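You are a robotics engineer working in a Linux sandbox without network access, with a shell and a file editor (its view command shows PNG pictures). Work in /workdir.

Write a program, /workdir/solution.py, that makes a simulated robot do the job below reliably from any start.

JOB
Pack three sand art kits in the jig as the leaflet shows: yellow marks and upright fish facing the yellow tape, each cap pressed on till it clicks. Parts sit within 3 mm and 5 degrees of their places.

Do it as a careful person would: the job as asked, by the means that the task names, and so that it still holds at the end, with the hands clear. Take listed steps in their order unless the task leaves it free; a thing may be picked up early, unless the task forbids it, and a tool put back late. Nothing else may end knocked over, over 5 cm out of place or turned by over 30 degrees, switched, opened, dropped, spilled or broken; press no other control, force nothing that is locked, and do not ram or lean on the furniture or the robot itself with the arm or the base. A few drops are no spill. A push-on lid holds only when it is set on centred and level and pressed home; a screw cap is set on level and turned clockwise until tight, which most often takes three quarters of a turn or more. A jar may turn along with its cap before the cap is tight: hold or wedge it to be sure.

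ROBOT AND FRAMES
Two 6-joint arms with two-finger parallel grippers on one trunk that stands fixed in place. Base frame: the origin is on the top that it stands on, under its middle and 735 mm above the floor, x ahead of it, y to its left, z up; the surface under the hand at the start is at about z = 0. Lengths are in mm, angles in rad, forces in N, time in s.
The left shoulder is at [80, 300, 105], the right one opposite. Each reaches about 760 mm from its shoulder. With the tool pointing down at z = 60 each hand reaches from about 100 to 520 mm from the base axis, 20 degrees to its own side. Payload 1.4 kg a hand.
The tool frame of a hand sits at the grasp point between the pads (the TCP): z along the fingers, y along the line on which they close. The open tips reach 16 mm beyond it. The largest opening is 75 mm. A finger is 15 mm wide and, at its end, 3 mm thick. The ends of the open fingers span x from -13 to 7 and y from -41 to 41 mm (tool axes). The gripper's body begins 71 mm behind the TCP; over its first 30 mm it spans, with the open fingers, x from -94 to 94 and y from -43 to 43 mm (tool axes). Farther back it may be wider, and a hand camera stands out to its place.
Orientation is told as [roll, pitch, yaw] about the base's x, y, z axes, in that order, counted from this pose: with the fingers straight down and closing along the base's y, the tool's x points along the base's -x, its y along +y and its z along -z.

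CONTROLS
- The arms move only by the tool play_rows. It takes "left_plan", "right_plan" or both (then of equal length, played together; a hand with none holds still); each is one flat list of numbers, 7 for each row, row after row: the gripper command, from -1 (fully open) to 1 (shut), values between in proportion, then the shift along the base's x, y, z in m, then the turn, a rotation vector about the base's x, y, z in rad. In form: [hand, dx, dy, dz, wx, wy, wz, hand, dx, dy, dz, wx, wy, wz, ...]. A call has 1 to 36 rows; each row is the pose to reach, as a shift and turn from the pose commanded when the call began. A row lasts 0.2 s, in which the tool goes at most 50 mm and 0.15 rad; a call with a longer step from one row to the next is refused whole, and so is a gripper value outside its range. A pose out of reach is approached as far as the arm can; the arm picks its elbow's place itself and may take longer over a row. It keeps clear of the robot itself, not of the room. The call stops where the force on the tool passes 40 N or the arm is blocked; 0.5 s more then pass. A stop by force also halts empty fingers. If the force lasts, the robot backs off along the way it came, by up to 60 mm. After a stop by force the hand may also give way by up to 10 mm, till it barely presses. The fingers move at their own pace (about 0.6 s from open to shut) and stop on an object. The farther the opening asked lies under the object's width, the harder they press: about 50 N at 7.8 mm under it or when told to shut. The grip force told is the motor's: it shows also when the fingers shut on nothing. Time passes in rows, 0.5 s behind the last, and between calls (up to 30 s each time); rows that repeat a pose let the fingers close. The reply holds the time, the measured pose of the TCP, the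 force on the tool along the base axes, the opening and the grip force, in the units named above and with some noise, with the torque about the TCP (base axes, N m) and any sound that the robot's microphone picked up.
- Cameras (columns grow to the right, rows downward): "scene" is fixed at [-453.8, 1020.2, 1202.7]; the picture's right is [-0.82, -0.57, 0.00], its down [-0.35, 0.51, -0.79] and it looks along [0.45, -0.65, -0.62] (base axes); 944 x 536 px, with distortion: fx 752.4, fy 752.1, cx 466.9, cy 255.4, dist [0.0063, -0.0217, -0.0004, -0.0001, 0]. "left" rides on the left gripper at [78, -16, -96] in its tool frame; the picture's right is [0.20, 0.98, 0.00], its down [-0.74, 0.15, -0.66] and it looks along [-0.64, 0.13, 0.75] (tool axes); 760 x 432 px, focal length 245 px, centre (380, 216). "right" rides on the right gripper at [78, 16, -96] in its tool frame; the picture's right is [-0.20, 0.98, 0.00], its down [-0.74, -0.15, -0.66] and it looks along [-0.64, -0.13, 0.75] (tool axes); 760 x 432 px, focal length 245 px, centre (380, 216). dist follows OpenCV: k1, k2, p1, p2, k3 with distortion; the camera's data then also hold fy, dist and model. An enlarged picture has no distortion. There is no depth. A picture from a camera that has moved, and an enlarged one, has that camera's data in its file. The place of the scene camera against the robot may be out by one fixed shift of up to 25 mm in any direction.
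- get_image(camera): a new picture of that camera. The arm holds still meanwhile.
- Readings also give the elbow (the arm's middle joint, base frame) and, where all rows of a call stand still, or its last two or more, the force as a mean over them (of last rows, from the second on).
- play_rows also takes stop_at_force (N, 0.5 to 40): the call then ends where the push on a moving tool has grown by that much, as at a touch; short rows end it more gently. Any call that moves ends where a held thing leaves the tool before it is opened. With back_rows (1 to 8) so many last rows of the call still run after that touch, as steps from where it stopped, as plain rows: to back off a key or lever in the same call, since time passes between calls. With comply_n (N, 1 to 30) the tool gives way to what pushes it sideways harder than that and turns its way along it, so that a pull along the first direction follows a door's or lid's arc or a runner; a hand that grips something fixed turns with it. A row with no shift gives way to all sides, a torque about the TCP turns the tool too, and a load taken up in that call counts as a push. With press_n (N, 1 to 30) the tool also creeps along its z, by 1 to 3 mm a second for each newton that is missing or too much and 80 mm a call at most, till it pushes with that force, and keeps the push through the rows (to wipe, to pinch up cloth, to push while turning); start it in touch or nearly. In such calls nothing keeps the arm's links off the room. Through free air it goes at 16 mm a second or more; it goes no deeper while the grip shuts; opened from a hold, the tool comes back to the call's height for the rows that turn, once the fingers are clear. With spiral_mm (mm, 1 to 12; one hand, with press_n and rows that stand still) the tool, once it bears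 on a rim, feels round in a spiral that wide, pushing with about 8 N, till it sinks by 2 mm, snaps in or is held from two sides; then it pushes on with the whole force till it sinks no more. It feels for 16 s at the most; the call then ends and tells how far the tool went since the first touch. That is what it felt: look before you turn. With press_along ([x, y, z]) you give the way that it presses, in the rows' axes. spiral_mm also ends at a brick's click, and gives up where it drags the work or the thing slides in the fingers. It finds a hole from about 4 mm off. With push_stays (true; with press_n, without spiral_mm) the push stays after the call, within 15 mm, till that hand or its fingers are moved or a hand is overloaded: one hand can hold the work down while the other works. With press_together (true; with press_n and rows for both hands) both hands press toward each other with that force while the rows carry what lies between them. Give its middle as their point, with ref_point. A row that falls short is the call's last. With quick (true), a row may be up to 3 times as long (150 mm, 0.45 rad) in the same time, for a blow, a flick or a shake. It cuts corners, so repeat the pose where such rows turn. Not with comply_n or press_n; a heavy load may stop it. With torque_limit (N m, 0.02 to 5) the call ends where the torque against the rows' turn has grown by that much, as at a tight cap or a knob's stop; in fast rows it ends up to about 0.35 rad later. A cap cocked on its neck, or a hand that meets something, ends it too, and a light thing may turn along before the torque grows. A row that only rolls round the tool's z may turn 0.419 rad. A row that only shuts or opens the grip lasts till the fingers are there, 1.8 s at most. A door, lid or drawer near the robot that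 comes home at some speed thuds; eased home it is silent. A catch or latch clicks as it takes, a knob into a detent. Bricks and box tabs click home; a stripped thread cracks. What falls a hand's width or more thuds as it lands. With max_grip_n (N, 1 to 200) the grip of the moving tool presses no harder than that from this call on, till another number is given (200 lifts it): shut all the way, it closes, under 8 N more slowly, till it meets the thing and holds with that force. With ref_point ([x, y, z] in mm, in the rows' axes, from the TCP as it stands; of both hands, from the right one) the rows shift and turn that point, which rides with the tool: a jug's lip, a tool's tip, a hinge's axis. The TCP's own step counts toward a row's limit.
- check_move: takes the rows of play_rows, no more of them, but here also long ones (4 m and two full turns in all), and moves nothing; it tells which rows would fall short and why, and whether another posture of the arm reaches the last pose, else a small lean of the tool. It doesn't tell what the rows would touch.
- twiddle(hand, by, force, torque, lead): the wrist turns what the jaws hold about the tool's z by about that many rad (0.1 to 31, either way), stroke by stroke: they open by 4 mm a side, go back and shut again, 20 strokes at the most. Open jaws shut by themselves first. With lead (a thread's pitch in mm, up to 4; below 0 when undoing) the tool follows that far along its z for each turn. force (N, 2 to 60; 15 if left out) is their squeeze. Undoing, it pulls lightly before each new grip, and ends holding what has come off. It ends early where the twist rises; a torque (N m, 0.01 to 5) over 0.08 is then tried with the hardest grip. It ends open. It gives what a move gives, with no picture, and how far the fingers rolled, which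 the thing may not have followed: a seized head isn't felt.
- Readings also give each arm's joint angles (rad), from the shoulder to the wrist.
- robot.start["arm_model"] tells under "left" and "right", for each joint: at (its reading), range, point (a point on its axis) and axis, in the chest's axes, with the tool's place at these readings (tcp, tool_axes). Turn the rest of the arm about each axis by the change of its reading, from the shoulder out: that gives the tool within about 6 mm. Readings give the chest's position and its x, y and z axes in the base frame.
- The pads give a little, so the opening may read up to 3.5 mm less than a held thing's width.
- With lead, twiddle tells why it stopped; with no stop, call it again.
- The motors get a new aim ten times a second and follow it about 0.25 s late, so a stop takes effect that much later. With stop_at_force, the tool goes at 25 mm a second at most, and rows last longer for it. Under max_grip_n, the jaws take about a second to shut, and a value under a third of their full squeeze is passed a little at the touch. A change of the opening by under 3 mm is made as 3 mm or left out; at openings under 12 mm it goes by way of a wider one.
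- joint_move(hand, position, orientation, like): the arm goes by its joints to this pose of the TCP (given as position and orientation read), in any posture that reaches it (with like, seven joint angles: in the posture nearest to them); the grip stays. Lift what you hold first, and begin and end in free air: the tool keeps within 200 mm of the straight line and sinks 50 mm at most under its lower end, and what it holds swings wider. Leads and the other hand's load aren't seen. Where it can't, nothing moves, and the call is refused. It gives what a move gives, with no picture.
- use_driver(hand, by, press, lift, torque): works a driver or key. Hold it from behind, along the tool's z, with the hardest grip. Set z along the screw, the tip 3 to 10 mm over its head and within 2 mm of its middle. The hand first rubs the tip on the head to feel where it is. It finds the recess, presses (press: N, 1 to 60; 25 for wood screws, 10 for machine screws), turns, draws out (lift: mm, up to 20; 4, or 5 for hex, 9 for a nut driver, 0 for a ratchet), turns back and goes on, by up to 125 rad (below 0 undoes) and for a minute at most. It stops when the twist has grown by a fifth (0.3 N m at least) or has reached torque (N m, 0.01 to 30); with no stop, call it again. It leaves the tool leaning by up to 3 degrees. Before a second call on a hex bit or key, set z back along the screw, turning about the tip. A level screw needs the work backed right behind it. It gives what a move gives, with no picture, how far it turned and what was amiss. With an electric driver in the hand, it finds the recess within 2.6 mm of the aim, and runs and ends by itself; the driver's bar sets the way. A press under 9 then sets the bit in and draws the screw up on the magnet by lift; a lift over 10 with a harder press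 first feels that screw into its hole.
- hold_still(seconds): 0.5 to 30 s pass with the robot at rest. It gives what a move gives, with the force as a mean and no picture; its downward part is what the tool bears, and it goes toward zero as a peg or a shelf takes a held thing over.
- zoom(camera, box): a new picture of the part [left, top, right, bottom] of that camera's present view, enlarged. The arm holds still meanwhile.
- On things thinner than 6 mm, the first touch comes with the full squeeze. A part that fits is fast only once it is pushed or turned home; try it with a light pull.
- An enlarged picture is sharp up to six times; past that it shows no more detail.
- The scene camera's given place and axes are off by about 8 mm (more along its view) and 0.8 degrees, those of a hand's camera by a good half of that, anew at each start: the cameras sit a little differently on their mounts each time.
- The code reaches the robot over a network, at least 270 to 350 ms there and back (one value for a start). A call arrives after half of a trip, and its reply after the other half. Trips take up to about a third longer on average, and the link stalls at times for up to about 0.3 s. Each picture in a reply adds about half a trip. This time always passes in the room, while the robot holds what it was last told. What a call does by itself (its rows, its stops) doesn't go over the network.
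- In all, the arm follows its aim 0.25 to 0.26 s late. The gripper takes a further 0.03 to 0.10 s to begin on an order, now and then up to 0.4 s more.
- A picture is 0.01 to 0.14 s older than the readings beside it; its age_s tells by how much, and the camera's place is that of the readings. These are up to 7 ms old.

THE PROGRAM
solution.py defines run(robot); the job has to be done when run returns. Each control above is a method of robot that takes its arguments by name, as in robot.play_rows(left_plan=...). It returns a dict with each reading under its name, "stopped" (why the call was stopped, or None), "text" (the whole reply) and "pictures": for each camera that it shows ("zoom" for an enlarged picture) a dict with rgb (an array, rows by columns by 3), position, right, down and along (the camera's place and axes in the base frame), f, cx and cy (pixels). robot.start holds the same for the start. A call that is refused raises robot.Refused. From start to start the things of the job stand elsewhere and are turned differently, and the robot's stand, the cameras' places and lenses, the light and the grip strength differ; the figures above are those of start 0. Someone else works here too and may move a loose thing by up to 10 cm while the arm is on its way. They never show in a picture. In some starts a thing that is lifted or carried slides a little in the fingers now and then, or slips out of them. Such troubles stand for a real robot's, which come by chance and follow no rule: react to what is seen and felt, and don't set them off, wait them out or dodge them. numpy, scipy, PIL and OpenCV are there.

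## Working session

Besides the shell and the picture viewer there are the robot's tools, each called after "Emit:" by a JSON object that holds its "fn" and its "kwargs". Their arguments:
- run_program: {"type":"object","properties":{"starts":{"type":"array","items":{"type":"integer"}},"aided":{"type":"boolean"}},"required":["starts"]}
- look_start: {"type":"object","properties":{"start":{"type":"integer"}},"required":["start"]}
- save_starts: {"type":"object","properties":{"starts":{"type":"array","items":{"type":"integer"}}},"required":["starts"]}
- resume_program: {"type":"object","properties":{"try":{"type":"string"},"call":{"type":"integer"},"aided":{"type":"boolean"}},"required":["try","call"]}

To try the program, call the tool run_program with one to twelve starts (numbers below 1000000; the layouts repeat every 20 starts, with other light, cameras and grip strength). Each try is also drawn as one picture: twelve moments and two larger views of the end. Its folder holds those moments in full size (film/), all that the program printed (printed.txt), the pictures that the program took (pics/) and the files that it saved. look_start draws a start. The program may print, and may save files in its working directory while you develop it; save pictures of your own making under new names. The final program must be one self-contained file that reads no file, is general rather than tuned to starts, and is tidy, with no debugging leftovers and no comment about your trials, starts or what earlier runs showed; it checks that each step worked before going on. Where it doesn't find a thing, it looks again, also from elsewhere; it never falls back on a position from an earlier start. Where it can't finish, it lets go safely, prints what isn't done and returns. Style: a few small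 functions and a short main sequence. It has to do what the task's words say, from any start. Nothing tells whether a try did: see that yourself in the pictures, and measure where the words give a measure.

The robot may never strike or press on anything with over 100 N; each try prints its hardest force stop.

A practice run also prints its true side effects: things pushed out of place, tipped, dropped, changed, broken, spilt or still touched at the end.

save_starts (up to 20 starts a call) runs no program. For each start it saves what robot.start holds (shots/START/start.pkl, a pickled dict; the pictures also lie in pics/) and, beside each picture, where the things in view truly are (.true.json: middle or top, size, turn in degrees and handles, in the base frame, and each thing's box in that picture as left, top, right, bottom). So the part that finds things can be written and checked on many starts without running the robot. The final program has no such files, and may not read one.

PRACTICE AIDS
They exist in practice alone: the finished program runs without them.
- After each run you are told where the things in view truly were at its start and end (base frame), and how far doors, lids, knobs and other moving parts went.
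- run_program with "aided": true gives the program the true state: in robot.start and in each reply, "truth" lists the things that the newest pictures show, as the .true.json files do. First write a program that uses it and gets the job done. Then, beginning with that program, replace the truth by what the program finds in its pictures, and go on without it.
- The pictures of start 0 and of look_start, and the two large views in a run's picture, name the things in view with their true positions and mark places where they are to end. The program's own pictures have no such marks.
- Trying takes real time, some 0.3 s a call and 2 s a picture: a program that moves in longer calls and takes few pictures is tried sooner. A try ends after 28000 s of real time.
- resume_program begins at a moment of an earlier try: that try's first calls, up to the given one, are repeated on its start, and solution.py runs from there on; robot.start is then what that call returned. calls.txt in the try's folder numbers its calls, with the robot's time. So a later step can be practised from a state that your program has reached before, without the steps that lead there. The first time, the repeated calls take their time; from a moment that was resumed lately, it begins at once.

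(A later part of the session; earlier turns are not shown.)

```bash
cd /workdir && cat src/d_kinematics.py src/f_room.py src/g_plan.py
```

```text
# ---------------------------------------------------------------- kinematics

UPPER_ARM, FOREARM, ELBOW_BEND = 264.0, 252.25, 1.811
LOWER = np.array([-2.58, -1.536, 0.035, -1.536, -1.536, -2.059])
UPPER = np.array([2.58, 2.059, 3.054, 1.536, 1.536, 2.059])


def forward(base, joints):
    """The tool's pose for joint angles, and each joint's place and axis."""
    swing, shoulder, elbow, wrist, side, roll = np.moveaxis(joints, -1, 0)[..., None]
    out = np.concatenate([np.cos(swing), np.sin(swing), 0 * swing], -1)
    across = np.cross(UP, out)
    rise, pitch = ELBOW_BEND - shoulder - elbow, np.pi - shoulder - elbow - wrist
    link, zero = out * np.sin(pitch) - UP * np.cos(pitch), -out * np.cos(pitch) - UP * np.sin(pitch)
    z = link * np.cos(side) + across * np.sin(side)
    x = zero * np.cos(roll) + np.cross(z, zero) * np.sin(roll)
    places = np.cumsum([base + 0 * out, 20 * out, UPPER_ARM * (out * np.sin(shoulder) + UP * np.cos(shoulder)),
                        FOREARM * (out * np.cos(rise) + UP * np.sin(rise)), 74 * link, 40 * z], 0)
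    pose = np.zeros(out.shape[:-1] + (4, 4))
    pose[..., :3, :], pose[..., 3, 3] = np.stack([x, np.cross(z, x), z, places[4] + 44 * x + 166.4 * z], -1), 1
    axes = [UP + 0 * out, across, across, across, np.cross(link, across), z]
    return pose, np.moveaxis(places, 0, -2), np.stack(axes, -2)


def inverse(base, pose):
    """The joint angles for a pose of the tool, and how far (rad) the arm then is from being stretched."""
    x, z = pose[..., :3, 0], pose[..., :3, 2]
    centre = pose[..., :3, 3] - 44 * x - 166.4 * z - base
    swing = np.arctan2(centre[..., 1], centre[..., 0])
    out = np.stack([np.cos(swing), np.sin(swing), 0 * swing], -1)
    pitch, side = np.arctan2(dot(z, out), -z[..., 2]), np.arcsin(np.clip(dot(z, np.cross(UP, out)), -1, 1))
    far, high = dot(centre, out) - 20 - 74 * np.sin(pitch), centre[..., 2] + 74 * np.cos(pitch)
    span = np.hypot(far, high)
    bend = np.arccos(np.clip((span ** 2 - UPPER_ARM ** 2 - FOREARM ** 2) / (2 * UPPER_ARM * FOREARM), -1, 1))
    shoulder = np.arctan2(far, high) - np.arctan2(FOREARM * np.sin(bend), UPPER_ARM + FOREARM * np.cos(bend))
    elbow = bend + ELBOW_BEND - np.pi / 2
    zero = -out * np.cos(pitch)[..., None] - UP * np.sin(pitch)[..., None]
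    roll = np.arctan2(dot(x, np.cross(z, zero)), dot(x, zero))
    joints = np.stack([swing, shoulder, elbow, np.pi - pitch - shoulder - elbow, side, roll], -1)
    return joints, (UPPER_ARM + FOREARM - span) / 200


# ---------------------------------------------------------------- keeping clear

FINGER_BALLS = np.array([(x, radius, z, radius) for z, radius, row in (
    (13, 3, (-3.5, 3)), (7, 3.2, (-9.5, -3, 3.5)), (0, 4, (-14, -5, 3)), (-9, 5, (-20, -9, 2)), (-20, 6.5, (-27, -13, 1)),
    (-33, 8.5, (-33, -16, -1)), (-48, 11, (-44, -23, -2)), (-68, 13, (-84, -58, -30, 3))) for x in row], float)
BODY_BALLS = np.array([(x, y, -81, 16) for x in (-82, -56, -28, 0) for y in (-28, 0, 28)]
                      + [(-44, 0, z, 34) for z in (-115, -145, -175)], float)
CAMERA_BALLS = np.array([(83, 15, -102, 19), (58, 11, -112, 11), (36, 7, -118, 11), (12, 3, -124, 11)], float)
HAND_BOXES = np.reshape([(-12, 7, -1, 1, 6, 16), (-22, 7, -4, 4, -6, 6), (-35, 8, -11, 11, -24, -6),
                         (-52, 8, -20, 20, -48, -24), (-96, 16, -26, 26, -98, -48), (-78, -10, -8, 8, -250, -98),
                         (-10, 100, -12, 12, -135, -85)], (-1, 3, 2))


def hand_boxes(gap):
    return HAND_BOXES + np.outer((0, 1, 0), (-1, 1)) * (gap / 2 + 3)


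def hand_balls(side, gap):
    """The gripper and its camera as balls (x, y, z, radius) in the tool frame; the fingers come last."""
    finger = FINGER_BALLS + (0, gap / 2, 0, 0)
    return np.vstack([CAMERA_BALLS * (1, -side, 1, 1), BODY_BALLS, finger, finger * (1, -1, 1, 1)])


def part_balls(shape, local):
    """A held part as balls in the tool frame."""
    radius = shape.bounds[1, 1]
    grid = itertools.product(*[np.linspace(low + radius, high - radius, int((high - low) / 18) + 1)
                               for low, high in shape.bounds])
    return np.array([(*point, radius) for point in apply(local, np.array(list(grid)))])


class Obstacles:
    """Some boxes that stand on the table."""

    def __init__(self, things):
        boxes = np.concatenate([boxes for boxes, _ in things])
        poses = np.concatenate([np.tile(pose, (len(boxes), 1, 1)) for boxes, pose in things])
        self.half = (np.ptp(boxes, axis=2) / 2).astype(np.float32)
        self.into = inv(poses @ shift(*boxes.mean(2).T)).astype(np.float32)

    def distance(self, points):
        """How far each point is from the nearest box; below zero, it's inside."""
        flat = points.reshape(-1, 3).T.astype(np.float32)
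        nearest = np.full(flat.shape[1], np.inf, np.float32)
        for into, half in zip(self.into, self.half):
            out = abs(into[:3, :3] @ flat + into[:3, 3:]) - half[:, None]
            nearest = np.minimum(nearest, np.sqrt((np.maximum(out, 0) ** 2).sum(0)) + np.minimum(out.max(0), 0))
        return nearest.reshape(points.shape[:-1])

    def clearance(self, arm, joints, balls):
        """For each posture, the least room round the arm and the balls that its tool carries."""
        tool, places, _ = forward(arm.joints.origin(), joints)
        links = np.concatenate([places[:, 2:3] + (places[:, 3:4] - places[:, 2:3]) * np.linspace(0, 1, 6)[:, None],
                                places[:, 4:5]], 1)
        carried = apply(tool, balls[:, :3])
        points, radii = np.concatenate([carried, links], 1), np.r_[balls[:, 3], np.full(7, 38)]
        room = np.minimum(self.distance(points), points[..., 2]) - radii
        upper = (places[:, 2:3] - places[:, 1:2]) / UPPER_ARM
        offset = carried - places[:, 1:2]
        own = np.linalg.norm(offset - upper * np.clip(dot(offset, upper), 0, UPPER_ARM)[..., None], axis=2)
        return np.minimum(room.min(1), (own - balls[:, 3] - 42).min(1))


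def find_way(start, goal, free):
    """Postures that lead from start to goal and are all free, found by growing a tree from each end."""
    def line(a, b):
        return np.linspace(a, b, int(abs(b - a).max() / 0.03) + 2)

    def grow(tree, aim):
        path = min(tree, key=lambda path: np.linalg.norm((path[-1] - aim) * (2, 2, 2, 1, 1, 1)))
        steps = line(path[-1], aim)
        good = free(steps)
        tree.append(np.vstack([path, steps if good.all() else steps[:good.argmin() * 3 // 4]]))
        return tree[-1]

    trees, aim = [[start[None]], [goal[None]]], goal
    for attempt in range(600):
        ours = grow(trees[attempt % 2], aim)
        theirs = grow(trees[1 - attempt % 2], ours[-1])
        if np.allclose(ours[-1], theirs[-1]):
            way = np.vstack([ours, theirs[::-1]])[::1 - 2 * (attempt % 2)]
            for _ in range(60 if attempt else 0):
                a, b = np.sort(RNG.integers(-5, len(way) + 5, 2)).clip(0, len(way) - 1)
                if a < b and free(line(way[a], way[b])).all():
                    way = np.vstack([way[:a], line(way[a], way[b]), way[b + 1:]])
            return way
        aim = np.clip(start + (goal - start) * RNG.random() + RNG.normal(size=6) * 0.7, LOWER + 0.1, UPPER - 0.1)
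    raise Setback('no free way')


# ---------------------------------------------------------------- choosing grasps

Seat = namedtuple('Seat', 'parent local depth')    # a part rests here, and is free once risen by depth
HOVER, PLAY = 17, 28               # PLAY: the fingers open this much wider than the part


class Kind:
    """A kind of part and the grasps that suit it: poses of the tool in the part's frame."""

    def __init__(self, name, shape, force, tilt, grasps, turns=(0,)):
        self.name, self.shape, self.force, self.tilt = name, shape, force, tilt
        self.turns = np.array([turn('z', angle) for angle in turns])
        pose, width, cost, sees_foot = map(np.array, zip(*grasps))
        part = Obstacles([(shape.boxes, HERE)])
        body = np.vstack([CAMERA_BALLS * (1, 0, 1, 1), BODY_BALLS])
        fits = (part.distance(apply(pose, body[:, :3])) - body[:, 3]).min(1) > 3
        self.pose, self.width, self.cost, self.sees_foot = pose[fits], width[fits], cost[fits], sees_foot[fits]
        finger = FINGER_BALLS[:, :3] * (1, 0, 1)
        self.lowest = (apply(self.pose, finger)[..., 2] - FINGER_BALLS[:, 3]).min(1)
        backs = np.arange(20, 140, 5)
        gaps = part.distance(apply(self.pose[:, None] @ shift(z=-backs), finger)) - FINGER_BALLS[:, 3]
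        self.standoff = backs[(gaps.min(2) > 8).argmax(1)]

    def sink(self, depth):
        """For each grasp, how deep it brings the part into a seat before the fingers must let go."""
        return np.minimum(depth, self.lowest - 17 if depth > 50 else np.full(len(self.pose), np.inf))

    def shares(self):
        """For each two grasps, from 0 to 1, how freely two hands can hold the part with them at once."""
        balls = np.array([hand_balls(0, width + PLAY) for width in self.width])
        points = np.concatenate([apply(self.pose @ shift(z=-back), balls[..., :3]) for back in (0, 30)], 1)
        room = []
        for pose, width in zip(self.pose, self.width):
            hand = Obstacles([(hand_boxes(width + PLAY), pose)])
            room.append((hand.distance(points) - np.tile(balls[..., 3], 2)).min(1))
        return np.clip(np.minimum(room, np.transpose(room)) / 10, 0, 1)


def upright_grasps(sides, width, half, xs, heights, best_height, cost=0):
    """Grasps from above on an upright part; for placing it, its foot must be in the camera's view."""
    for side, x, z, lean in itertools.product(sides, xs, heights, (-45, -30, -22, -15, -7, 0, 7, 15, 22, 30, 37, 45, 60)):
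        pose = shift(x, 0, z) @ turn('y', -lean) @ DOWN
        foot = apply(inv(pose), np.array([[-half, 0, 0]]))[0]
        yield (turn('z', side) @ pose, width, cost + abs(lean - 5) / 200 + abs(x) / 250 + abs(z - best_height) / 250,
               3 < np.degrees(np.arctan2(78 - foot[0], foot[2] + 96)) < 30.5)


def other_grasps(axes, width, points, angles, cost=0.1):
    """Grasps that close along the y of these axes, with the fingertips at these points of the part."""
    for side, point, angle in itertools.product((0, 180), points, angles):
        yield shift(*point) @ axes @ turn('y', angle) @ turn('z', side) @ DOWN @ shift(z=-16), width, cost, False


FACES, EDGES, HEIGHTS, BELOW = (0, 180), (90, 270), (52, 60, 68, 76, 88, 100), (135, 180, 225)
CASES = Kind('case', CASE, 40, 5, [*upright_grasps(FACES, 23, 47, (-32, -16, 0, 16, 32), (88,), 88),
                                *other_grasps(HERE, 19, [(0, 0, 30)], BELOW),
                                *other_grasps(HERE, 19, [(17, 0, 40)], (90,)),
                                *other_grasps(HERE, 19, [(-17, 0, 40)], (-90,))])
BOARDS = Kind('board', BOARD, 50, 10, [*upright_grasps(FACES, 2, 42, (-30, 0, 30), HEIGHTS, 72),
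                                   *other_grasps(HERE, 2, [(0, 0, 26)], BELOW)])
STRIPS = Kind('strip', STRIP, 30, 10, [*upright_grasps(FACES, 6, 12, (0,), HEIGHTS, 72),
                                   *upright_grasps(EDGES, 25, 3, (0,), HEIGHTS, 72, 0.15),
                                   *other_grasps(HERE, 6, [(0, 0, 24)], (160, 180, 200))])
STICKS = Kind('stick', STICK, 40, 10, [*upright_grasps((0,), 6, 3, (0,), HEIGHTS[:5], 72),
                                   *other_grasps(HERE, 6, [(0, 0, 24)], (180,))], range(0, 360, 15))
CAPS = Kind('cap', CAP, 30, 4, [*upright_grasps(FACES, 24, 49, (-32, -16, 0, 16, 32), (28,), 28),
                             *other_grasps(turn('x', 90), 32.5, [(x, 7, 16.25) for x in (-37, 37)], range(-30, 31, 15)),
                             *other_grasps(turn('x', 90) @ turn('z', 90), 36, [(0, 6, 42)], (-30, -15, 0), 0.2),
                             *other_grasps(HERE, 24, [(24, 0, 16)], (90, 135)),
                             *other_grasps(HERE, 24, [(-24, 0, 16)], (-90, -135))])


def entry(arm, pose, depth, sink, tilt):
    """The pose of a part that is sunk so far in its seat.  At the mouth it leans toward the arm's
    shoulder, which lets the arm reach higher; deeper in, it stands nearly upright."""
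    mouth = pose[..., :3, 3] + UP * depth
    axis = np.cross(mouth - arm.joints.origin(), UP)
    angle = np.radians(tilt) * np.interp(sink, (3, 12, 22, 45), (1, 0.65, 0.3, 0.1))
    step = np.zeros(np.broadcast_shapes(axis.shape[:-1], np.shape(sink)) + (6,))
    step[..., :3], step[..., 3:] = mouth, axis / np.linalg.norm(axis, axis=-1, keepdims=True) * angle[..., None]
    return twist(step) @ shift(z=-np.asarray(sink)) @ shift(*np.moveaxis(-pose[..., :3, 3], -1, 0)) @ pose


def ease(arm, kind, pose, depth, obstacles, tilt=0):
    """For each grasp, from 0 to 1, how easily the arm takes or leaves a part at this pose with it;
    and how the part is best taken to be turned for that."""
    pose, sink = pose @ kind.turns[:, None], kind.sink(depth)
    low, middle, high = [entry(arm, pose, depth, d, tilt) @ kind.pose for d in (sink, np.minimum(sink, 22), -HOVER)]
    back = shift(z=10) @ low if depth > 50 else low @ shift(z=-kind.standoff)
    joints, margin = arm.solve(np.stack([low, back, high, middle]))
    score = np.minimum(margin.min(0) / 0.12, 1.0) * (sink >= min(depth, 18))
    for width in np.unique(kind.width):
        able = (score > 0) & (kind.width == width)
        if able.any():
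            room = obstacles.clearance(arm, joints[:3, able].reshape(-1, 6), hand_balls(arm.side, width + PLAY))
            score[able] = np.minimum(score[able], room.reshape(3, -1).min(0) / 5)
    return np.maximum(score.max(0), 0), score.argmax(0)


def best_route(kind, taking, leaving):
    """The chain of (arm, grasp) that best leads from taking a part to leaving it, and its worth.
    Both tables tell how easy that is for each arm and grasp; each further link is a hand-over."""
    def price(table):
        return np.where(table > 0.05, 1 - table, np.inf)

    ahead, links = [price(leaving * kind.sees_foot) + kind.cost], []
    for _ in range(3):
        totals = price(taking) + np.array(ahead)
        if totals.min() < 0.5 * len(ahead):
            break
        options = price(kind.shares) + ahead[-1][::-1, None] + 0.5
        links.append(options.argmin(2))
        ahead.append(options.min(2) + kind.cost / 2)
    totals = price(taking) + np.array(ahead)
    count, arm, grasp = np.unravel_index(totals.argmin(), totals.shape)
    route = [(arm, grasp)]
    for link in links[:count][::-1]:
        route.append((1 - route[-1][0], link[route[-1]]))
    return totals.min(), route


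def meeting(giver, taker, hold, grasp, backs, obstacles):
    """A pose in free air where one arm can hold a part out and the other can take it."""
    poses = shift(*RNG.uniform((150, -150, 200), (400, 150, 480), (5000, 3)).T)
    poses[:, :3, :3] = Rotation.random(len(poses), random_state=RNG).as_matrix()
    for size in (1, 0.6, 0.3, 0):
        solved = [arm.solve(np.stack([poses @ pose, poses @ pose @ shift(z=-back)]))
                  for arm, pose, back in zip((giver, taker), (hold, grasp), backs)]
        score = np.minimum(solved[0][1], solved[1][1]).min(0)
        best = np.argsort(-score)[:60]
        for arm, (joints, _) in zip((giver, taker), solved):
            room = obstacles.clearance(arm, joints[:, best].reshape(-1, 6), hand_balls(arm.side, 60))
            score[best] = np.minimum(score[best], room.reshape(2, -1).min(0) / 200)
        best = best[np.argsort(-score[best])[:20]]
        steps = RNG.normal(size=(60, 20, 6)) * size * (50, 50, 50, 0.3, 0.3, 0.3)
        poses = np.vstack([poses[best], *(poses[best] @ twist(steps))])
    return poses[0], score[best[0]]
```

```bash
cd /workdir && cat src/h_arm.py src/i_cell.py src/j_survey.py
```

```text
# ---------------------------------------------------------------- an arm

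SLOP = spread(HERE, 1.3, 0.5)    # what the joints' errors leave unexplained of the tool's pose
Hold = namedtuple('Hold', 'part grasp gap')


class Arm:
    def __init__(self, cell, name, side):
        self.cell, self.name, self.side = cell, name, side
        self.base = np.array([60, 300 * side, 105.0])
        self.joints = Joints(cell.belief, Frame(cell.belief, None, shift(*self.base), spread(HERE, 8, 0)))
        self.tool = Thing(cell.belief, None, self.joints, HERE, SLOP)
        self.grip, self.hold = -1, None
        self.read(cell.robot.start)
        self.lens = View(cell.robot.start['pictures'][name])
        self.camera = Frame(cell.belief, self.tool, inv(self.told) @ self.lens.pose, spread(HERE, 4, 0.3))

    def read(self, reply):
        self.told = shift(*reply[self.name + '_position']) @ turn('xyz', np.degrees(reply[self.name + '_orientation'])) @ DOWN
        self.gap, joints = reply[self.name + '_finger_gap'], inverse(self.base, self.told)[0]
        self.tool.fade(np.exp(-np.linalg.norm(joints - self.joints.read)), SLOP)
        self.joints.read, self.tool.shape = joints, fingers(round(self.gap))

    def posture(self):
        return self.joints.read + self.joints.error

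    def solve(self, poses):
        """The postures for poses of the tool, and how far (rad) they keep from the arm's limits."""
        joints, slack = inverse(self.joints.origin(), poses @ inv(self.tool.local))
        read = joints - self.joints.error
        return joints, np.minimum(np.minimum(read - LOWER, UPPER - read).min(-1), slack)

    def balls(self):
        balls = hand_balls(self.side, self.gap)
        return np.vstack([balls, part_balls(self.hold.part.shape, self.hold.part.local)]) if self.hold else balls

    def boxes(self):
        tool, places, _ = forward(self.joints.origin(), self.posture())
        links = np.vstack([np.linspace(places[1], places[2], 4), np.linspace(places[2], places[3], 4)[1:], places[4:5]])
        return [(links[..., None] + (-40, 40), HERE), (hand_boxes(self.gap), tool)]

    def play(self, steps, **options):
        """Plays rows (shift in mm, turn) that count from where the tool is."""
        plan = np.c_[np.full(len(steps), self.grip), steps * (1e-3, 1e-3, 1e-3, 1, 1, 1)]
        reply = self.cell.robot.play_rows(**{self.name + '_plan': plan.ravel().tolist()}, **options)
        for arm in self.cell.arms:
            arm.read(reply)
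        if self.hold and self.gap < self.hold.gap - max(0.6, self.hold.gap / 4):
            raise Setback('a part slipped out of the fingers')
        if reply['stopped'] and not options:
            raise Setback(reply['stopped'])
        return reply

    def follow(self, postures, pace=40):
        """Takes the tool through some postures, by at most `pace` mm a row."""
        poses = np.vstack([[self.told], forward(self.base, np.array(postures) - self.joints.error)[0]])
        steps = untwist(inv(poses[:-1]) @ poses[1:])
        lasts = np.maximum(np.linalg.norm(steps[:, :3], axis=1) / pace, np.linalg.norm(steps[:, 3:], axis=1) / 0.12)
        clock = np.r_[0, np.cumsum(lasts + 1e-6)]
        place = np.interp(np.linspace(0, clock[-1], int(clock[-1]) + 2)[1:], clock, np.arange(len(poses)))
        leg = np.minimum(place.astype(int), len(steps) - 1)
        rows, origin = poses[leg] @ twist(steps[leg] * (place - leg)[:, None]), self.told
        for chunk in np.array_split(rows, len(rows) // 24 + 1):
            self.play(np.c_[chunk[:, :3, 3] - origin[:3, 3], untwist(chunk @ inv(origin))[:, 3:]])
            origin = chunk[-1]

    def slide(self, *poses, pace=15):
        """Moves the tool straight through some poses nearby."""
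        joints, margin = self.solve(np.array(poses))
        if margin.min() < -0.04:
            raise Setback('a pose is out of reach')
        self.follow(joints, pace)

    def travel(self, goal):
        """Goes to a posture, round whatever is in the way."""
        obstacles, balls = self.cell.obstacles(self), self.balls()
        ends = np.array([self.posture(), goal])
        room = obstacles.clearance(self, ends, balls) - 1

        def free(joints):
            needed = (room + 30 * np.linalg.norm(joints[:, None] - ends, axis=2)).min(1)
            return obstacles.clearance(self, joints, balls) > np.minimum(needed, 18)

        self.follow(find_way(*ends, free))

    def reach(self, *poses):
        """Travels to the first of these poses that is easy to reach, or else to the last."""
        joints, margin = self.solve(np.array(poses))
        easy = (margin > 0.04) & (self.cell.obstacles(self).clearance(self, joints, self.balls()) > 6)
        if not easy.any() and margin[-1] < -0.02:
            raise Setback('a pose is out of reach')
        self.travel(joints[easy.argmax() if easy.any() else -1])

    def park(self):
        rest = np.array([1.6 * self.side, -0.3, 1.85, 1.2, 0, 0])
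        if abs(self.posture() - rest).max() > 0.2:
            self.travel(rest)

    def look_down_on(self, point, distance):
        """Brings the camera to one of the places from which it sees a point well."""
        tilts = RNG.normal(size=(9000, 6)) * (0, 0, 0, 0.45, 0.45, 0)
        rolls = RNG.uniform((0, 0, 0.85 * distance, 0, 0, -np.pi), (0, 0, 1.2 * distance, 0, 0, np.pi), (9000, 6))
        aims = RNG.uniform((0, 0, 0, -0.45, -0.2, 0), (0, 0, 0, -0.05, 0.2, 0), (9000, 6))
        cameras = shift(*point) @ twist(tilts[np.argsort(dot(tilts, tilts))]) @ twist(rolls) @ DOWN @ twist(aims)
        joints, margin = self.solve(cameras @ inv(self.camera.local))
        joints = joints[margin > 0.1][:300]
        joints = joints[self.cell.obstacles(self).clearance(self, joints, self.balls()) > 30] if len(joints) else joints
        if not len(joints):
            raise Setback('no place to look from')
        self.travel(joints[RNG.integers(len(joints) // 3 + 1)])

    def set_gap(self, gap, force=200):
        self.grip = float(np.clip(1 - 2 * gap / 75, -1, 1))
        self.play(np.zeros((1, 6)), max_grip_n=force)

    def picture(self, points=None):
        """A new view; with points, it is enlarged round them."""
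        if points is None:
            return View(self.cell.robot.get_image(camera=self.name)['pictures'][self.name])
        pixels, size = self.lens.pixels(apply(inv(self.camera.world()), points)), self.lens.size
        half = size / 2 * np.clip(((np.ptp(pixels, axis=0) + 25) / size).max(), 0.25, 0.8)
        middle = np.clip((pixels.min(0) + pixels.max(0)) / 2, half, size - half)
        box = np.r_[middle - half, middle + half].round().astype(int).tolist()
        return View(self.cell.robot.zoom(camera=self.name, box=box)['pictures']['zoom'])


# ---------------------------------------------------------------- the work place

TRUNK = np.reshape([(-150, 48, -48, 48, 0, 70), (-150, 25, -30, 30, 0, 800), (20, 100, 260, 340, 0, 130),
                    (20, 100, -340, -260, 0, 130), (-900, -130, -900, 900, 0, 900), (730, 900, -900, 900, 0, 900)], (-1, 3, 2))
UNEXPLORED = np.reshape([(110, 900, -900, 900, 0, 135), (480, 900, -900, 900, 0, 200), (520, 900, -900, 900, 0, 280),
                         (-900, 900, -999, -750, 0, 900), (-900, 900, 750, 999, 0, 900)], (-1, 3, 2))
TABLE_AREA = (100, 520, -620, 620)


def level_doubt(pose, mm, degrees, rise=0.0, tilt=0.0):
    """The doubt of a thing that may have slid and turned on the table."""
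    return spread(inv(pose) @ shift(*pose[:3, 3]), (mm, mm, rise), (tilt, tilt, degrees))


class Cell:
    """The robot and all that it knows of the table."""

    def __init__(self, robot):
        self.robot, self.belief, self.things, self.failures = robot, Belief(), [], []
        self.keep_out = UNEXPLORED
        self.arms = [Arm(self, 'left', 1), Arm(self, 'right', -1)]
        self.probe = Thing(self.belief, None, None, HERE, np.zeros((6, 6)))

    def add(self, shape, parent=None, local=HERE, doubt=np.zeros((6, 6)), depth=0):
        self.things.append(Thing(self.belief, shape, parent, local, doubt, depth))
        return self.things[-1]

    def all(self, *shapes):
        return [thing for thing in self.things if thing.shape in shapes]

    def obstacles(self, arm=None, but=None):
        """What a moving arm must keep clear of; with no arm given, only what stands on the table."""
        tools = [other.tool for other in self.arms if arm in (other, None)]
        boxes = [(thing.shape.boxes, thing.world()) for thing in self.things if thing is not but and thing.parent not in tools]
        boxes += [box for other in self.arms if other.tool not in tools for box in other.boxes()]
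        return Obstacles(boxes + [(TRUNK, HERE), (self.keep_out, HERE)])

    def riders(self, thing):
        return [(rider.shape, inv(thing.world()) @ rider.world()) for rider in self.things if rider.rides(thing)]

    def measure(self, arm, views, thing, stand_in=None):
        """Fits a thing to views from an arm's camera, near to where it, or a stand-in, is believed to be."""
        for view in views:
            view.pose = arm.camera.world()
        others = [(other.shape, other.world()) for other in self.things + [arm.tool for arm in self.arms]
                  if other is not thing and not other.rides(thing)]
        frame = stand_in or thing
        return fit(views, thing.shape, self.riders(thing), frame.world(), others, self.belief.doubt(frame, arm.camera))

    def observe(self, arm, views, thing):
        """Learns a thing's pose from the views, and tells whether they show it."""
        found = self.measure(arm, views, thing)
        seen = found.merit > 0.3 and found.count > 30
        if seen:
            self.belief.learn(thing, arm.camera, found)
        return seen

    def look(self, arm):
        """Takes a picture and brings the jig, rack and tray, and with them the arm, up to date."""
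        view = arm.picture()
        for thing in self.all(JIG, RACK, TRAY):
            thing.loosen(level_doubt(thing.world(), 0.4, 0.1))
            marks = apply(inv(arm.camera.world()) @ thing.world(), thing.shape.marks)
            if (view.shows(marks) & (dot(marks, marks) < 600 ** 2)).mean() > 0.7:
                self.observe(arm, [view], thing)
        return view

    def find(self, arm, view, thing, rests, area, least):
        """Searches a view for a thing that lies anywhere in an area, and tells whether it was found."""
        view.pose, best = arm.camera.world(), (least, None, None)
        taken = Obstacles([(TRUNK, HERE)] + [(other.shape.boxes, other.world()) for other in self.things
                                             if other is not thing and not other.rides(thing)])
        size = np.ptp(thing.shape.bounds, axis=1).max()
        uneven = (4, 3) if size < 200 else (0, 0)
        for pose in hunt(view, thing.shape.carrying(self.riders(thing)), rests, area):
            self.probe.put(None, pose, level_doubt(pose, size / 25, 5, *uneven))
            found = self.measure(arm, [view], thing, self.probe)
            merit = found.merit * view.shows(apply(inv(view.pose) @ found.pose, thing.shape.marks)).mean()
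            if merit > best[0] and taken.distance(apply(found.pose, thing.shape.bounds.mean(1)[None]))[0] > 0:
                best = merit, pose, found
        _, pose, found = best
        if found:
            thing.put(None, pose, level_doubt(pose, 60, 20, *uneven))
            self.belief.learn(thing, arm.camera, found)
        return bool(found)


# ---------------------------------------------------------------- finding the things

RACK_SLOTS = ((BOARD, -50, (0.8, 1, 0.3), (1.5, 0.3, 0.8)), (STRIP, 33, (1, 1, 0.3), (2.5, 1.5, 3)), (STICK, 85, (1, 1, 0.3), (3, 3, 0)))
LYING = [turn('x', -90) @ shift(y=-12), turn('x', 90) @ shift(y=12)]
CAP_RESTS = [shift(z=9) @ rest for rest in [HERE] + LYING]


def near(thing, reach):
    return (thing.world()[:2, 3:] + (-reach, reach)).ravel()


def survey(cell):
    """Finds the jig, the rack, the tray and the leaflet, which may stand anywhere."""
    jig, rack, tray, leaflet = missing = [cell.add(shape, None, shift(z=-2000)) for shape in (JIG, RACK, TRAY, LEAFLET)]
    for y in ROWS:
        cell.add(CASE, tray, shift(58, y, 11), spread(HERE, (0.8, 0.8, 0.3), (0.5, 0.3, 0.8)), 14)
        for shape, x, mm, degrees in RACK_SLOTS:
            cell.add(shape, rack, shift(x, y, 12), spread(HERE, mm, degrees), 21.5)
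    for arm in cell.arms:
        arm.follow([arm.posture() - (0, 0.35, 0, 0, 0, 0)])
        arm.park()
    for y in (-350, 200, -100, 400, -250, 50, -450, 300, -10, 500):
        arm = cell.arms[y < 0]
        arm.look_down_on((310, y, 0), 370)
        view = cell.look(arm)
        cell.observe(arm, [view], arm.tool)
        missing = [thing for thing in missing
                   if not cell.find(arm, view, thing, [turn('x', -30 * (thing is leaflet))], TABLE_AREA, 0.5)]
        arm.park()
        if not missing:
            break
    else:
        raise Setback('the jig, rack, tray or leaflet is not to be seen')
    ys = np.concatenate([apply(thing.world(), thing.shape.marks)[:, 1] for thing in (jig, rack, tray)])
    cell.keep_out = np.reshape([(150, 900, -999, ys.min() - 25, 0, 90), (150, 900, ys.max() + 40, 999, 0, 80),
                                (-900, 900, -999, ys.min() - 230, 0, 900), (-900, 900, ys.max() + 400, 1999, 0, 900)], (-1, 3, 2))
    for arm in cell.arms:
        for thing in sorted((jig, rack, tray), key=lambda thing: -arm.side * thing.world()[1, 3])[:2] * 2:
            arm.look_down_on(thing.world()[:3, 3], 330)
            view = cell.look(arm)
            cell.observe(arm, [view], arm.tool)
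            if thing is tray and not cell.all(CAP):
                view = arm.picture(apply(tray.world(), TRAY.marks * 1.3))
                for _ in range(3):
                    cell.find(arm, view, cell.add(CAP, None, shift(z=-2000), depth=10), CAP_RESTS, near(tray, 160), 0.4)
        arm.park()
```

```bash
cd /workdir && cat src/k_act.py devtail.py; cat mock.py | head -150
```

```text
# ---------------------------------------------------------------- handling parts

def corners(thing, low=-np.inf, high=np.inf):
    """The corners of a thing, or of its slice between two heights."""
    bounds = np.vstack([thing.shape.bounds[:2], thing.shape.bounds[2].clip(low, high)])
    return apply(thing.world(), np.array(list(itertools.product(*bounds))))


def take(cell, arm, kind, part, grasp, spin):
    """Closes the fingers on a part, guided by the hand's camera."""
    def goal(back):
        return part.world() @ spin @ kind.pose[grasp] @ shift(z=-back)

    width, back = kind.width[grasp], kind.standoff[grasp]
    arm.set_gap(width + PLAY)
    arm.reach(goal(back + 25), goal(back + 12), goal(back))
    view = cell.look(arm)
    for other in cell.arms:
        if part.parent is other.tool:
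            cell.observe(arm, [view], other.tool)
    for step in (back, 10):
        if not cell.observe(arm, [arm.picture(corners(part))], part):
            raise Setback(f'a {kind.name} is not where it was')
        arm.slide(goal(step))
    cell.observe(arm, [arm.picture(corners(part))], part)
    arm.slide(goal(4))
    arm.slide(goal(0))
    arm.set_gap(0, kind.force)
    if not max(width - 4.5, 0.5) < arm.gap < width + 3:
        arm.set_gap(width + PLAY)
        arm.slide(goal(back))
        raise Setback(f'the fingers missed a {kind.name}')
    off = untwist(inv(arm.tool.world()) @ goal(0)) * (1, 0, 1, 0, 1, 0)
    part.put(arm.tool, twist(off) @ inv(kind.pose[grasp]), spread(kind.pose[grasp], (1.2, 0.3, 1.2), (0.7, 1.5, 0.7)))
    part.seat, arm.hold = None, Hold(part, grasp, arm.gap)


def let_go(arm, kind, way):
    """Opens the fingers and draws them back by a step in the tool's frame."""
    grasp, arm.hold = arm.hold.grasp, None
    arm.set_gap(kind.width[grasp] + PLAY)
    arm.slide(arm.tool.world() @ way)


def pick_up(cell, arm, kind, part, grasp, spin):
    take(cell, arm, kind, part, grasp, spin)
    start = arm.tool.world()
    arm.slide(shift(z=part.depth + HOVER) @ start, pace=8)
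    if arm.solve(shift(z=part.depth + HOVER + 15) @ start)[1] > 0.03:
        arm.slide(shift(z=part.depth + HOVER + 15) @ start)


def hand_over(cell, giver, taker, kind, grasp):
    part, held, _ = giver.hold
    pose, ease = meeting(giver, taker, inv(part.local), kind.pose[grasp], kind.standoff[[held, grasp]] + 25, cell.obstacles())
    if ease < 0.03:
        raise Setback('the hands have no place to meet')
    taker.park()
    giver.reach(pose @ inv(part.local))
    cell.observe(giver, [giver.picture(corners(part))], part)
    take(cell, taker, kind, part, grasp, HERE)
    let_go(giver, kind, shift(z=-kind.standoff[held] - 20))


def put(cell, arm, kind, seat, spin):
    """Brings the held part over its seat, lines it up by eye and lowers it in."""
    def goal(sink):
        return entry(arm, seat.parent.world() @ seat.local @ spin, seat.depth, sink, kind.tilt) @ inv(part.local)

    def lag(sink):
        return (part.world() - goal(sink) @ part.local)[:3, 3]

    def line_up(sink):
        arm.slide(goal(sink), pace=8)
        mouth = corners(part, high=40)
        view = arm.picture(np.vstack([mouth, mouth - UP * 35]))
        seat.parent.loosen(level_doubt(seat.parent.world(), 0.2, 0.1))
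        cell.observe(arm, [view], seat.parent)
        cell.observe(arm, [view], part)

    part, grasp, _ = arm.hold
    arm.reach(goal(-HOVER - 20), goal(-HOVER - 10), goal(-HOVER))
    view = cell.look(arm)
    part.loosen(spread(kind.pose[grasp], (1.5, 0, 1.5), (0, 2.5, 0)))
    if not cell.observe(arm, [view], seat.parent):
        raise Setback(f'the place for a {kind.name} is not where it was')
    cell.observe(arm, [view], part)
    line_up(-HOVER)
    for _ in range(5):
        for sink in (-10, -6):
            line_up(sink)
        for sink in (-3, 0, 11):
            arm.slide(goal(sink), pace=4)
            say('      lag', sink, lag(sink), 'in seat frame', (seat.parent.world() @ seat.local)[:3, :3].T @ lag(sink))
        if lag(11)[2] < 5:
            break
        part.loosen(spread(kind.pose[grasp], (1, 0, 1), (0, 2, 0)))
    else:
        arm.slide(goal(-HOVER))
        raise Setback(f'a {kind.name} would not go in')
    deepest = kind.sink(seat.depth)[grasp]
    for sink in [sink for sink in (22, 45) if sink < deepest - 6] + [deepest]:
        arm.slide(goal(sink), pace=6)
        say('      lag', sink, lag(sink))
    if kind is CAPS:
        arm.play(np.zeros((10, 6)), press_n=25, press_along=[0, 0, -1])
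        say('      lag', lag(deepest))
        arm.play(np.zeros((3, 6)))
    part.put(seat.parent, seat.local @ spin, spread(HERE, (0.6, 0.6, 0.4), (1, 0.4, 0.6)))
    part.seat, part.depth = seat, seat.depth
    let_go(arm, kind, shift(*arm.tool.world()[2, :3] * 10) if seat.depth > 50 else shift(z=-kind.standoff[grasp]))
    view = cell.look(arm)
    cell.observe(arm, [view], part)


# ---------------------------------------------------------------- the job

def plan(cell, kind, seats):
    """The part to be packed next, its seat, the route there, and how the part is to be turned at both ends."""
    def tables(thing, pose, depth, tilt, but):
        obstacles = cell.obstacles(but=but)
        scores, spins = np.array([ease(arm, kind, pose, depth, obstacles, tilt) for arm in cell.arms]).transpose(1, 0, 2)
        for failed, index, grasp in cell.failures:
            scores[index, grasp] *= 0.5 if failed is thing else 1
        return scores, spins.astype(int)

    holders = [arm for arm in cell.arms if arm.hold]
    if holders:
        parts, taking = [holders[0].hold.part], np.zeros((1, 2, 2, len(kind.pose)), int)
        taking[0, 0, cell.arms.index(holders[0]), holders[0].hold.grasp] = 1
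    else:
        parts = [part for part in cell.all(kind.shape) if not part.seat]
        taking = [tables(part, part.world(), part.depth, 0, part) for part in parts]
    leaving = [tables(seat, seat.parent.world() @ seat.local, seat.depth, kind.tilt, None) for seat in seats]
    routes = [[best_route(kind, start[0], end[0]) for end in leaving] for start in taking]
    costs = np.minimum([[cost for cost, _ in row] for row in routes], 99)
    p, s = min(zip(*linear_sum_assignment(costs)), key=lambda pair: costs[pair])
    if costs[p, s] == 99:
        raise Setback(f'no {kind.name} can be brought to its place')
    route = routes[p][s][1]
    return parts[p], seats[s], route, kind.turns[[taking[p][1][route[0]], leaving[s][1][route[-1]]]]


def advance(cell, kind, seats):
    """Takes the next step with a part: picks it up, hands it over or puts it in."""
    part, seat, route, spins = plan(cell, kind, seats)
    (index, grasp), holds = route[0], any(arm.hold for arm in cell.arms)
    arm, other = cell.arms[index], cell.arms[1 - index]
    try:
        if holds and len(route) > 1:
            hand_over(cell, arm, other, kind, route[1][1])
        elif holds:
            other.park()
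            put(cell, arm, kind, seat, spins[1])
        else:
            other.park()
            pick_up(cell, arm, kind, part, grasp, spins[0])
    except Setback:
        cell.failures.append((seat if holds else part, *route[-1 if holds else 0]))
        raise


def pack(cell, kind, seats):
    setbacks = 0
    while seats := [seat for seat in seats if not any(thing.seat is seat for thing in cell.things)]:
        try:
            advance(cell, kind, seats)
        except Setback:
            setbacks += 1
            if setbacks > 2:
                raise


def run(robot):
    cell = Cell(robot)
    survey(cell)
    pack(cell, CASES, [Seat(cell.all(JIG)[0], shift(x, 0, 10.5), 29.5) for x in POCKETS])
    for kind, place, depth in ((BOARDS, (0, 5.6, 2), 106), (STRIPS, (-22, -2.73, 2), 106), (STICKS, (28.05, -2.71, 2), 106),
                               (CAPS, (0, 0, 93.6), 14.4)):
        pack(cell, kind, [Seat(case, shift(*place), depth) for case in cell.all(CASE)])
    for arm in cell.arms:
        arm.park()


# ---- development only
import pickle, time, traceback, sys
np.set_printoptions(precision=2,suppress=True,linewidth=200)
LOG=[];NAMES={id(v):k for k,v in list(globals().items()) if isinstance(v,Shape)}
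def nm(s): return NAMES.get(id(s),'fingers')
def gapof(s): return None if id(s) in NAMES else round(2*float(s.quads[8,0,1]))
def ref(s): return nm(s) if id(s) in NAMES else gapof(s)
STATE={'n':0,'out':open('log.txt','w'),'cell':None}
def say(*a): print(*a,file=STATE['out'],flush=True)
class Rec:
    def __init__(s,robot): s.r=robot;s.start=robot.start;s.Refused=robot.Refused
    def __getattr__(s,k):
        def call(**a):
            r=getattr(s.r,k)(**a);STATE['n']+=1;STATE['last']=r
            for p in r.get('pictures',{}).values(): p['n']=STATE['n']
            if 'truth' in r: LOG.append(('truth',STATE['n'],r['truth']))
            if k=='play_rows':
                h='left' if 'left_plan' in a else 'right';pl=np.reshape(a[h+'_plan'],(-1,7))
                o={x:y for x,y in a.items() if 'plan' not in x}
                extra={x:y for x,y in r.items() if not x.startswith(('left','right','chest','arm_model')) and x not in('text','pictures','truth','time') and y is not None}
                say(f"#{STATE['n']} t={r['time']:.0f} {h} rows={len(pl)} d={pl[-1,1:4]*1000} p={np.array(r[h+'_position'])} f={np.array(r[h+'_contact_force'])} gap={r[h+'_finger_gap']}",o or '',extra or '')
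                if r['stopped'] or 'press_n' in o or 'ound' in r['text'] or 'heard' in r['text']: say('   TEXT',' | '.join(l for l in r['text'].split('\n') if not l.startswith(('left','right','chest','time')))[:600])
            else: say(f"#{STATE['n']} {k}",a)
            return r
        return call
_vi=View.__init__
def _vinit(s,p):
    _vi(s,p);s.n=p.get('n',0);s.told=s.pose.copy()
View.__init__=_vinit
_fit=fit
def fit(views,shape,riders,guess,others,doubt):
    f=_fit(views,shape,riders,guess,others,doubt)
    LOG.append(('fit',STATE['n'],[(v.n,v.pose.copy(),v.told[:3,3],v.f,v.centre) for v in views],ref(shape),[(ref(s),p) for s,p in riders],guess,[(ref(s),p.astype(np.float32)) for s,p in others],doubt,tuple(f)))
    d=untwist(inv(guess)@f.pose);d[3:]=np.degrees(d[3:]);sd=np.sqrt((doubt**2).sum(1));sd[3:]=np.degrees(sd[3:])
    if not STATE.get('quiet'): say(f'    fit[{len(LOG)-1}] {nm(shape)} merit {f.merit:.2f} n {f.count} step {d} sd {sd}')
    return f
_find=Cell.find
def _f(s,arm,view,thing,*a):
    STATE['quiet']=1;k=len(LOG);r=_find(s,arm,view,thing,*a);STATE['quiet']=0
    m=sorted([(round(float(l[-1][0]),2),i+k) for i,l in enumerate(LOG[k:]) if l[0]=='fit'])[::-1][:4]
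    say('    find',nm(thing.shape),r,m,thing.world()[:3,3],round(yaw_of(thing.world()),1),thing.world()[2,:3]);return r
Cell.find=_f
def _wrap(name):
    f=globals()[name]
    def g(*a,**k):
        say('>>',name,*[getattr(x,'name',None) or (nm(x.shape)+str(x.world()[:3,3].round()) if isinstance(x,Thing) else x if isinstance(x,(int,np.integer)) else '') for x in a]);return f(*a,**k)
    globals()[name]=g
for _n in ('survey','take','put','hand_over','recover','press_home','check'):
    if _n in globals(): _wrap(_n)
_ci=Cell.__init__
def _c(s,r): STATE['cell']=s;_ci(s,r)
Cell.__init__=_c
_si=Setback.__init__
def _s(s,*a): say('!! SETBACK',*a);_si(s,*a)
Setback.__init__=_s
_run=run
def run(robot):
    t0=time.process_time()
    try: _run(Rec(robot))
    except Exception: traceback.print_exc(file=sys.stdout);traceback.print_exc(file=STATE['out'])
    c=STATE['cell']
    for t in c.things: say('END',nm(t.shape),apply(t.world(),t.shape.bounds.mean(1)[None])[0],round(yaw_of(t.world()),1),bool(t.seat))
    for a in c.arms: say('ARM',a.name,np.degrees(a.joints.error),a.joints.origin()-a.base,a.camera.local[:3,3])
    print('cpu %.0f calls %d'%(time.process_time()-t0,STATE['n']))
    pickle.dump(LOG,open('log.pkl','wb'))
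"""kinematic mock with oracle vision: checks the logic only"""
import sys,os,glob,json,pickle,time
os.makedirs('/workdir/v/mock',exist_ok=True);sys.path.insert(0,'/workdir')
from kin import layout
os.chdir('/workdir/v/mock')
def play(i):
    G={};src=''.join(open(f).read() for f in sorted(glob.glob('/workdir/src/[a-z]_*.py')))+open('/workdir/devtail.py').read().replace("'log.txt'",f"'log{i}.txt'")
    open('all.py','w').write(src);exec(compile(src,'all.py','exec'),G);globals().update({k:v for k,v in G.items() if k not in('run','time','sys')})
    L=layout(i);J=shift(*L['jig'][0]['centre'][:2])@turn('z',L['jig'][0]['yaw'])
    R=shift(L['strip'][1]['centre'][0],L['strip'][1]['centre'][1]+33)@turn('z',-90)
    c=L['case'][1];T=shift(*c['centre'][:2])@turn('z',c['yaw'])@shift(-58)
    caps=[shift(*c['centre'])@turn('z',c['yaw'])@turn('x',-c['tilt'])@shift(z=-24) for c in L['cap']]
    true={id(JIG):[J],id(RACK):[R],id(TRAY):[T],id(LEAFLET):[shift(R[0,3]+160,R[1,3]+315)@turn('z',-90)@turn('x',-30)],id(CAP):caps}
    class Robot:
        Refused=RuntimeError
        def __init__(s):
            s.start=pickle.load(open(f'/workdir/shots/{i}/start.pkl','rb'));s.st={k:v for k,v in s.start.items() if k!='pictures'};s.worst=99;s.pics=0
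        def play_rows(s,left_plan=None,right_plan=None,**o):
            h='left' if left_plan else 'right';P=np.reshape(left_plan or right_plan,(-1,7));assert len(P)<=36
            arm=STATE['cell'].arms[h=='right'];Rs=Rotation.from_rotvec(np.vstack([[0,0,0],P[:,4:]]))
            assert (Rs[1:]*Rs[:-1].inv()).magnitude().max()<.15 and np.linalg.norm(np.diff(np.vstack([[0,0,0],P[:,1:4]]),axis=0),axis=1).max()<.05
            Ts=np.tile(arm.told,(len(P),1,1));Ts[:,:3,3]+=P[:,1:4]*1000;Ts[:,:3,:3]=Rs[1:].as_matrix()@arm.told[:3,:3]
            q,sl=inverse(arm.base,Ts);m=np.minimum(np.minimum(q-LOWER,UPPER-q).min(1),sl).min()
            if m<0: say('   MOCK limit',m);print('limit',round(m,3),end=' ')
            s.st[h+'_position']=Ts[-1,:3,3];s.st[h+'_orientation']=Rotation.from_matrix((Ts[-1]@DOWN)[:3,:3]).as_euler('xyz')
            gap=(1-P[-1,0])*37.5
            if gap<1:
                f=sys._getframe()
                while f and f.f_code.co_name!='take': f=f.f_back
                gap=f.f_locals['width']-1 if f and f.f_locals['arm'] is arm else s.st[h+'_finger_gap']
            s.st[h+'_finger_gap']=gap;s.st['time']+=.2*len(P)+.85
            return dict(s.st)
        def get_image(s,camera): s.pics+=1;return {'pictures':{camera:dict(s.start['pictures'][camera])}}
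        def zoom(s,camera,box): s.pics+=1;assert min(box)>=0 and box[2]<=760 and box[3]<=432;return {'pictures':{'zoom':dict(s.start['pictures'][camera])}}
    def ofit(views,shape,riders,guess,others,doubt):
        return Fit(.8,200,guess,np.diag([4]*3+[1e4]*3),np.zeros(6))
    def ofind(s,arm,view,thing,rests,area,least):
        if not true.get(id(thing.shape)): return True
        thing.put(None,true[id(thing.shape)].pop(0),spread(HERE,1,.1));return True
    if not os.environ.get('REAL'): G['fit']=ofit;Cell.find=ofind
    r=Robot();print(i,end=': ');G['run'](r)
    t=open(f'log{i}.txt').read();print('   t=%.0f pics %d handovers %d setbacks'%(r.st['time'],r.pics,t.count('>> hand_over')),[l[11:] for l in t.split('\n') if l.startswith('!!')],'done',sum(bool(x.seat) for x in STATE['cell'].things),flush=True)
for i in map(int,sys.argv[1:]): play(i)
```

```bash
cd /workdir && ls runs runs/010_start10 | head -40; cat lg.py rep.py; cat k1.py
```

```text
runs:
002_start10
003_start10
004_start10
005_start10
006_start10
007_start10
007_start30
007_start31
008_start0
008_start1
008_start5
008_start7
009_start10
009_start4
010_start10
010_start4

runs/010_start10:
calls.txt
film
film.png
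log.pkl
log.txt
pics
printed.txt
solution.py
import sys,glob,re
d=glob.glob(f'/workdir/runs/{sys.argv[1]}*')[0];L=open(d+'/log.txt').read().split('\n')
if len(sys.argv)==2:
    n='';out=''
    for l in L:
        if l.startswith('#'): n=l.split()[0]
        if l.startswith(('>>','!!','   TEXT','Trace')): out+=f'{n} {" ".join(l.split()[1:])[:110]} | ' if l[0]!='!' else f'{n} !!{l[10:130]} | '
    print(out)
else:
    a,b=int(sys.argv[2]),int(sys.argv[3]);n=0
    for l in L:
        if l.startswith('#'): n=int(l.split()[0][1:])
        if a<=n<=b:
            l=re.sub(r' +',' ',l).replace('[ ','[').replace(' ]',']')
            l=re.sub(r'(\.\d)\d+',r'\1',l) if not 'merit' in l else re.sub(r'(\.\d)\d+(?=[ \]])',r'\1',l.split(' step ')[1]).join([l.split(' step ')[0]+' ',''])
            l=re.sub(r" t=\d+|{'camera.*|left |right |in seat frame.*",'',l)
            print(l[:230])
"""replay of logged fits: python rep.py RUN idx idx ... -> v/a.png"""
from dev import *
import sys
def shp(r): return globals()[r] if isinstance(r,str) else fingers(r)
class Run:
    def __init__(s,name):
        s.dir=glob.glob(f'/workdir/runs/{name}*')[0] if not os.path.isdir(name) else name;s.log=pickle.load(open(s.dir+'/log.pkl','rb'))
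        calls=[int(l.split()[0][1:]) for l in open(s.dir+'/log.txt') if l.startswith('#') and l.split()[1] in('get_image','zoom')]
        files=sorted([f for f in glob.glob(s.dir+'/pics/*.png') if not os.path.basename(f).startswith('000')],key=lambda f:int(os.path.basename(f).split('_')[0]))
        s.pic=dict(zip(calls,files))
    def get(s,k):
        _,n,vs,shape,riders,guess,others,doubt,f=s.log[k];views=[]
        for vn,pose,*_ in vs:
            v=load(s.pic[vn]);v.pose=pose;views.append(v)
        return views,shp(shape),[(shp(a),b) for a,b in riders],guess,[(shp(a),b.astype(float)) for a,b in others],doubt,Fit(*f)
    def show(s,k,guess=False,pose=None,z=1):
        views,shape,riders,g,others,doubt,f=s.get(k);W=shape.carrying(riders)
        im=draw(views[0],[(W,f.pose if pose is None else pose)],others,k=z)
        if guess:
            m=outline(views[0],W,g,others,1,300)[0]
            for p in (views[0].pixels(apply(inv(views[0].pose)@g,m))+.5)*z-.5: cv2.circle(im,tuple((p*16).astype(int)),10,(255,0,255),-1,cv2.LINE_AA,4)
        cv2.putText(im,f'{k} #{s.log[k][1]} {s.log[k][3]} {f.merit:.2f}',(5,20),0,.6,(255,0,0),2);return im
if __name__=='__main__':
    r=Run(sys.argv[1]);ks=[a for a in sys.argv[2:]]
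    ims=[r.show(int(k.rstrip('g')),k.endswith('g')) for k in ks]
    save(ims,'v/a.png',min(len(ims),2 if len(ims)<=4 else 3),1.0 if len(ims)<=4 else .85)
from dev import *
from p1 import anchors
import sys
def scene(i):
    p=pickle.load(open(f'shots/{i}/start.pkl','rb'))['pictures']['scene'];p=dict(p)
    K=np.array([[p['f'],0,p['cx']-.5],[0,p.get('fy',p['f']),p['cy']-.5],[0,0,1]]);K2=K.copy();K2[1,1]=p['f']
    if 'dist' in p: p['rgb']=cv2.undistort(p['rgb'],K,np.array(p['dist'],float),None,K2)
    return View(p)
RK=RACK.carrying([(s,shift(x,y,12)) for y in ROWS for s,x in((BOARD,-50),(STRIP,33),(STICK,85))])
TR=TRAY.carrying([(CASE,shift(58,y,11)) for y in ROWS])
if __name__=='__main__':
  ims=[]
  for i in map(int,sys.argv[1:]):
    v=scene(i);J,R,T,caps=anchors(i);line=f'{i:2d}';items=[]
    for n,S,A,rest in(('jig',JIG,J,HERE),('rack',RK,R,HERE),('tray',TR,T,HERE),('leaf',LEAFLET,None,turn('x',-30)),('green',GREEN_BASKET,R@shift(-874,74),HERE),('grey',GREY_BASKET,R@shift(247,74),HERE)):
        t0=time.time();c=hunt(v,S,[rest],(100,520,-700,620),[]);s,P=c[0]
        rival=[a for a,Q in c if np.linalg.norm(Q[:3,3]-P[:3,3])>40 or abs((yaw_of(Q)-yaw_of(P)+180)%360-180)>20]
        e=f'{np.linalg.norm(P[:2,3]-A[:2,3]):.0f},{(yaw_of(P)-yaw_of(A)+180)%360-180:.0f}' if A is not None else f'{P[0,3]:.0f},{P[1,3]:.0f},{yaw_of(P):.0f}'
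        line+=f' | {n} {s:.2f}/{max(rival,default=0):.2f} ({e}) {time.time()-t0:.0f}s';items.append((S,P))
    print(line,flush=True);Image.fromarray(draw(v,items,k=1)).save(f'v/s{i}.png')
```

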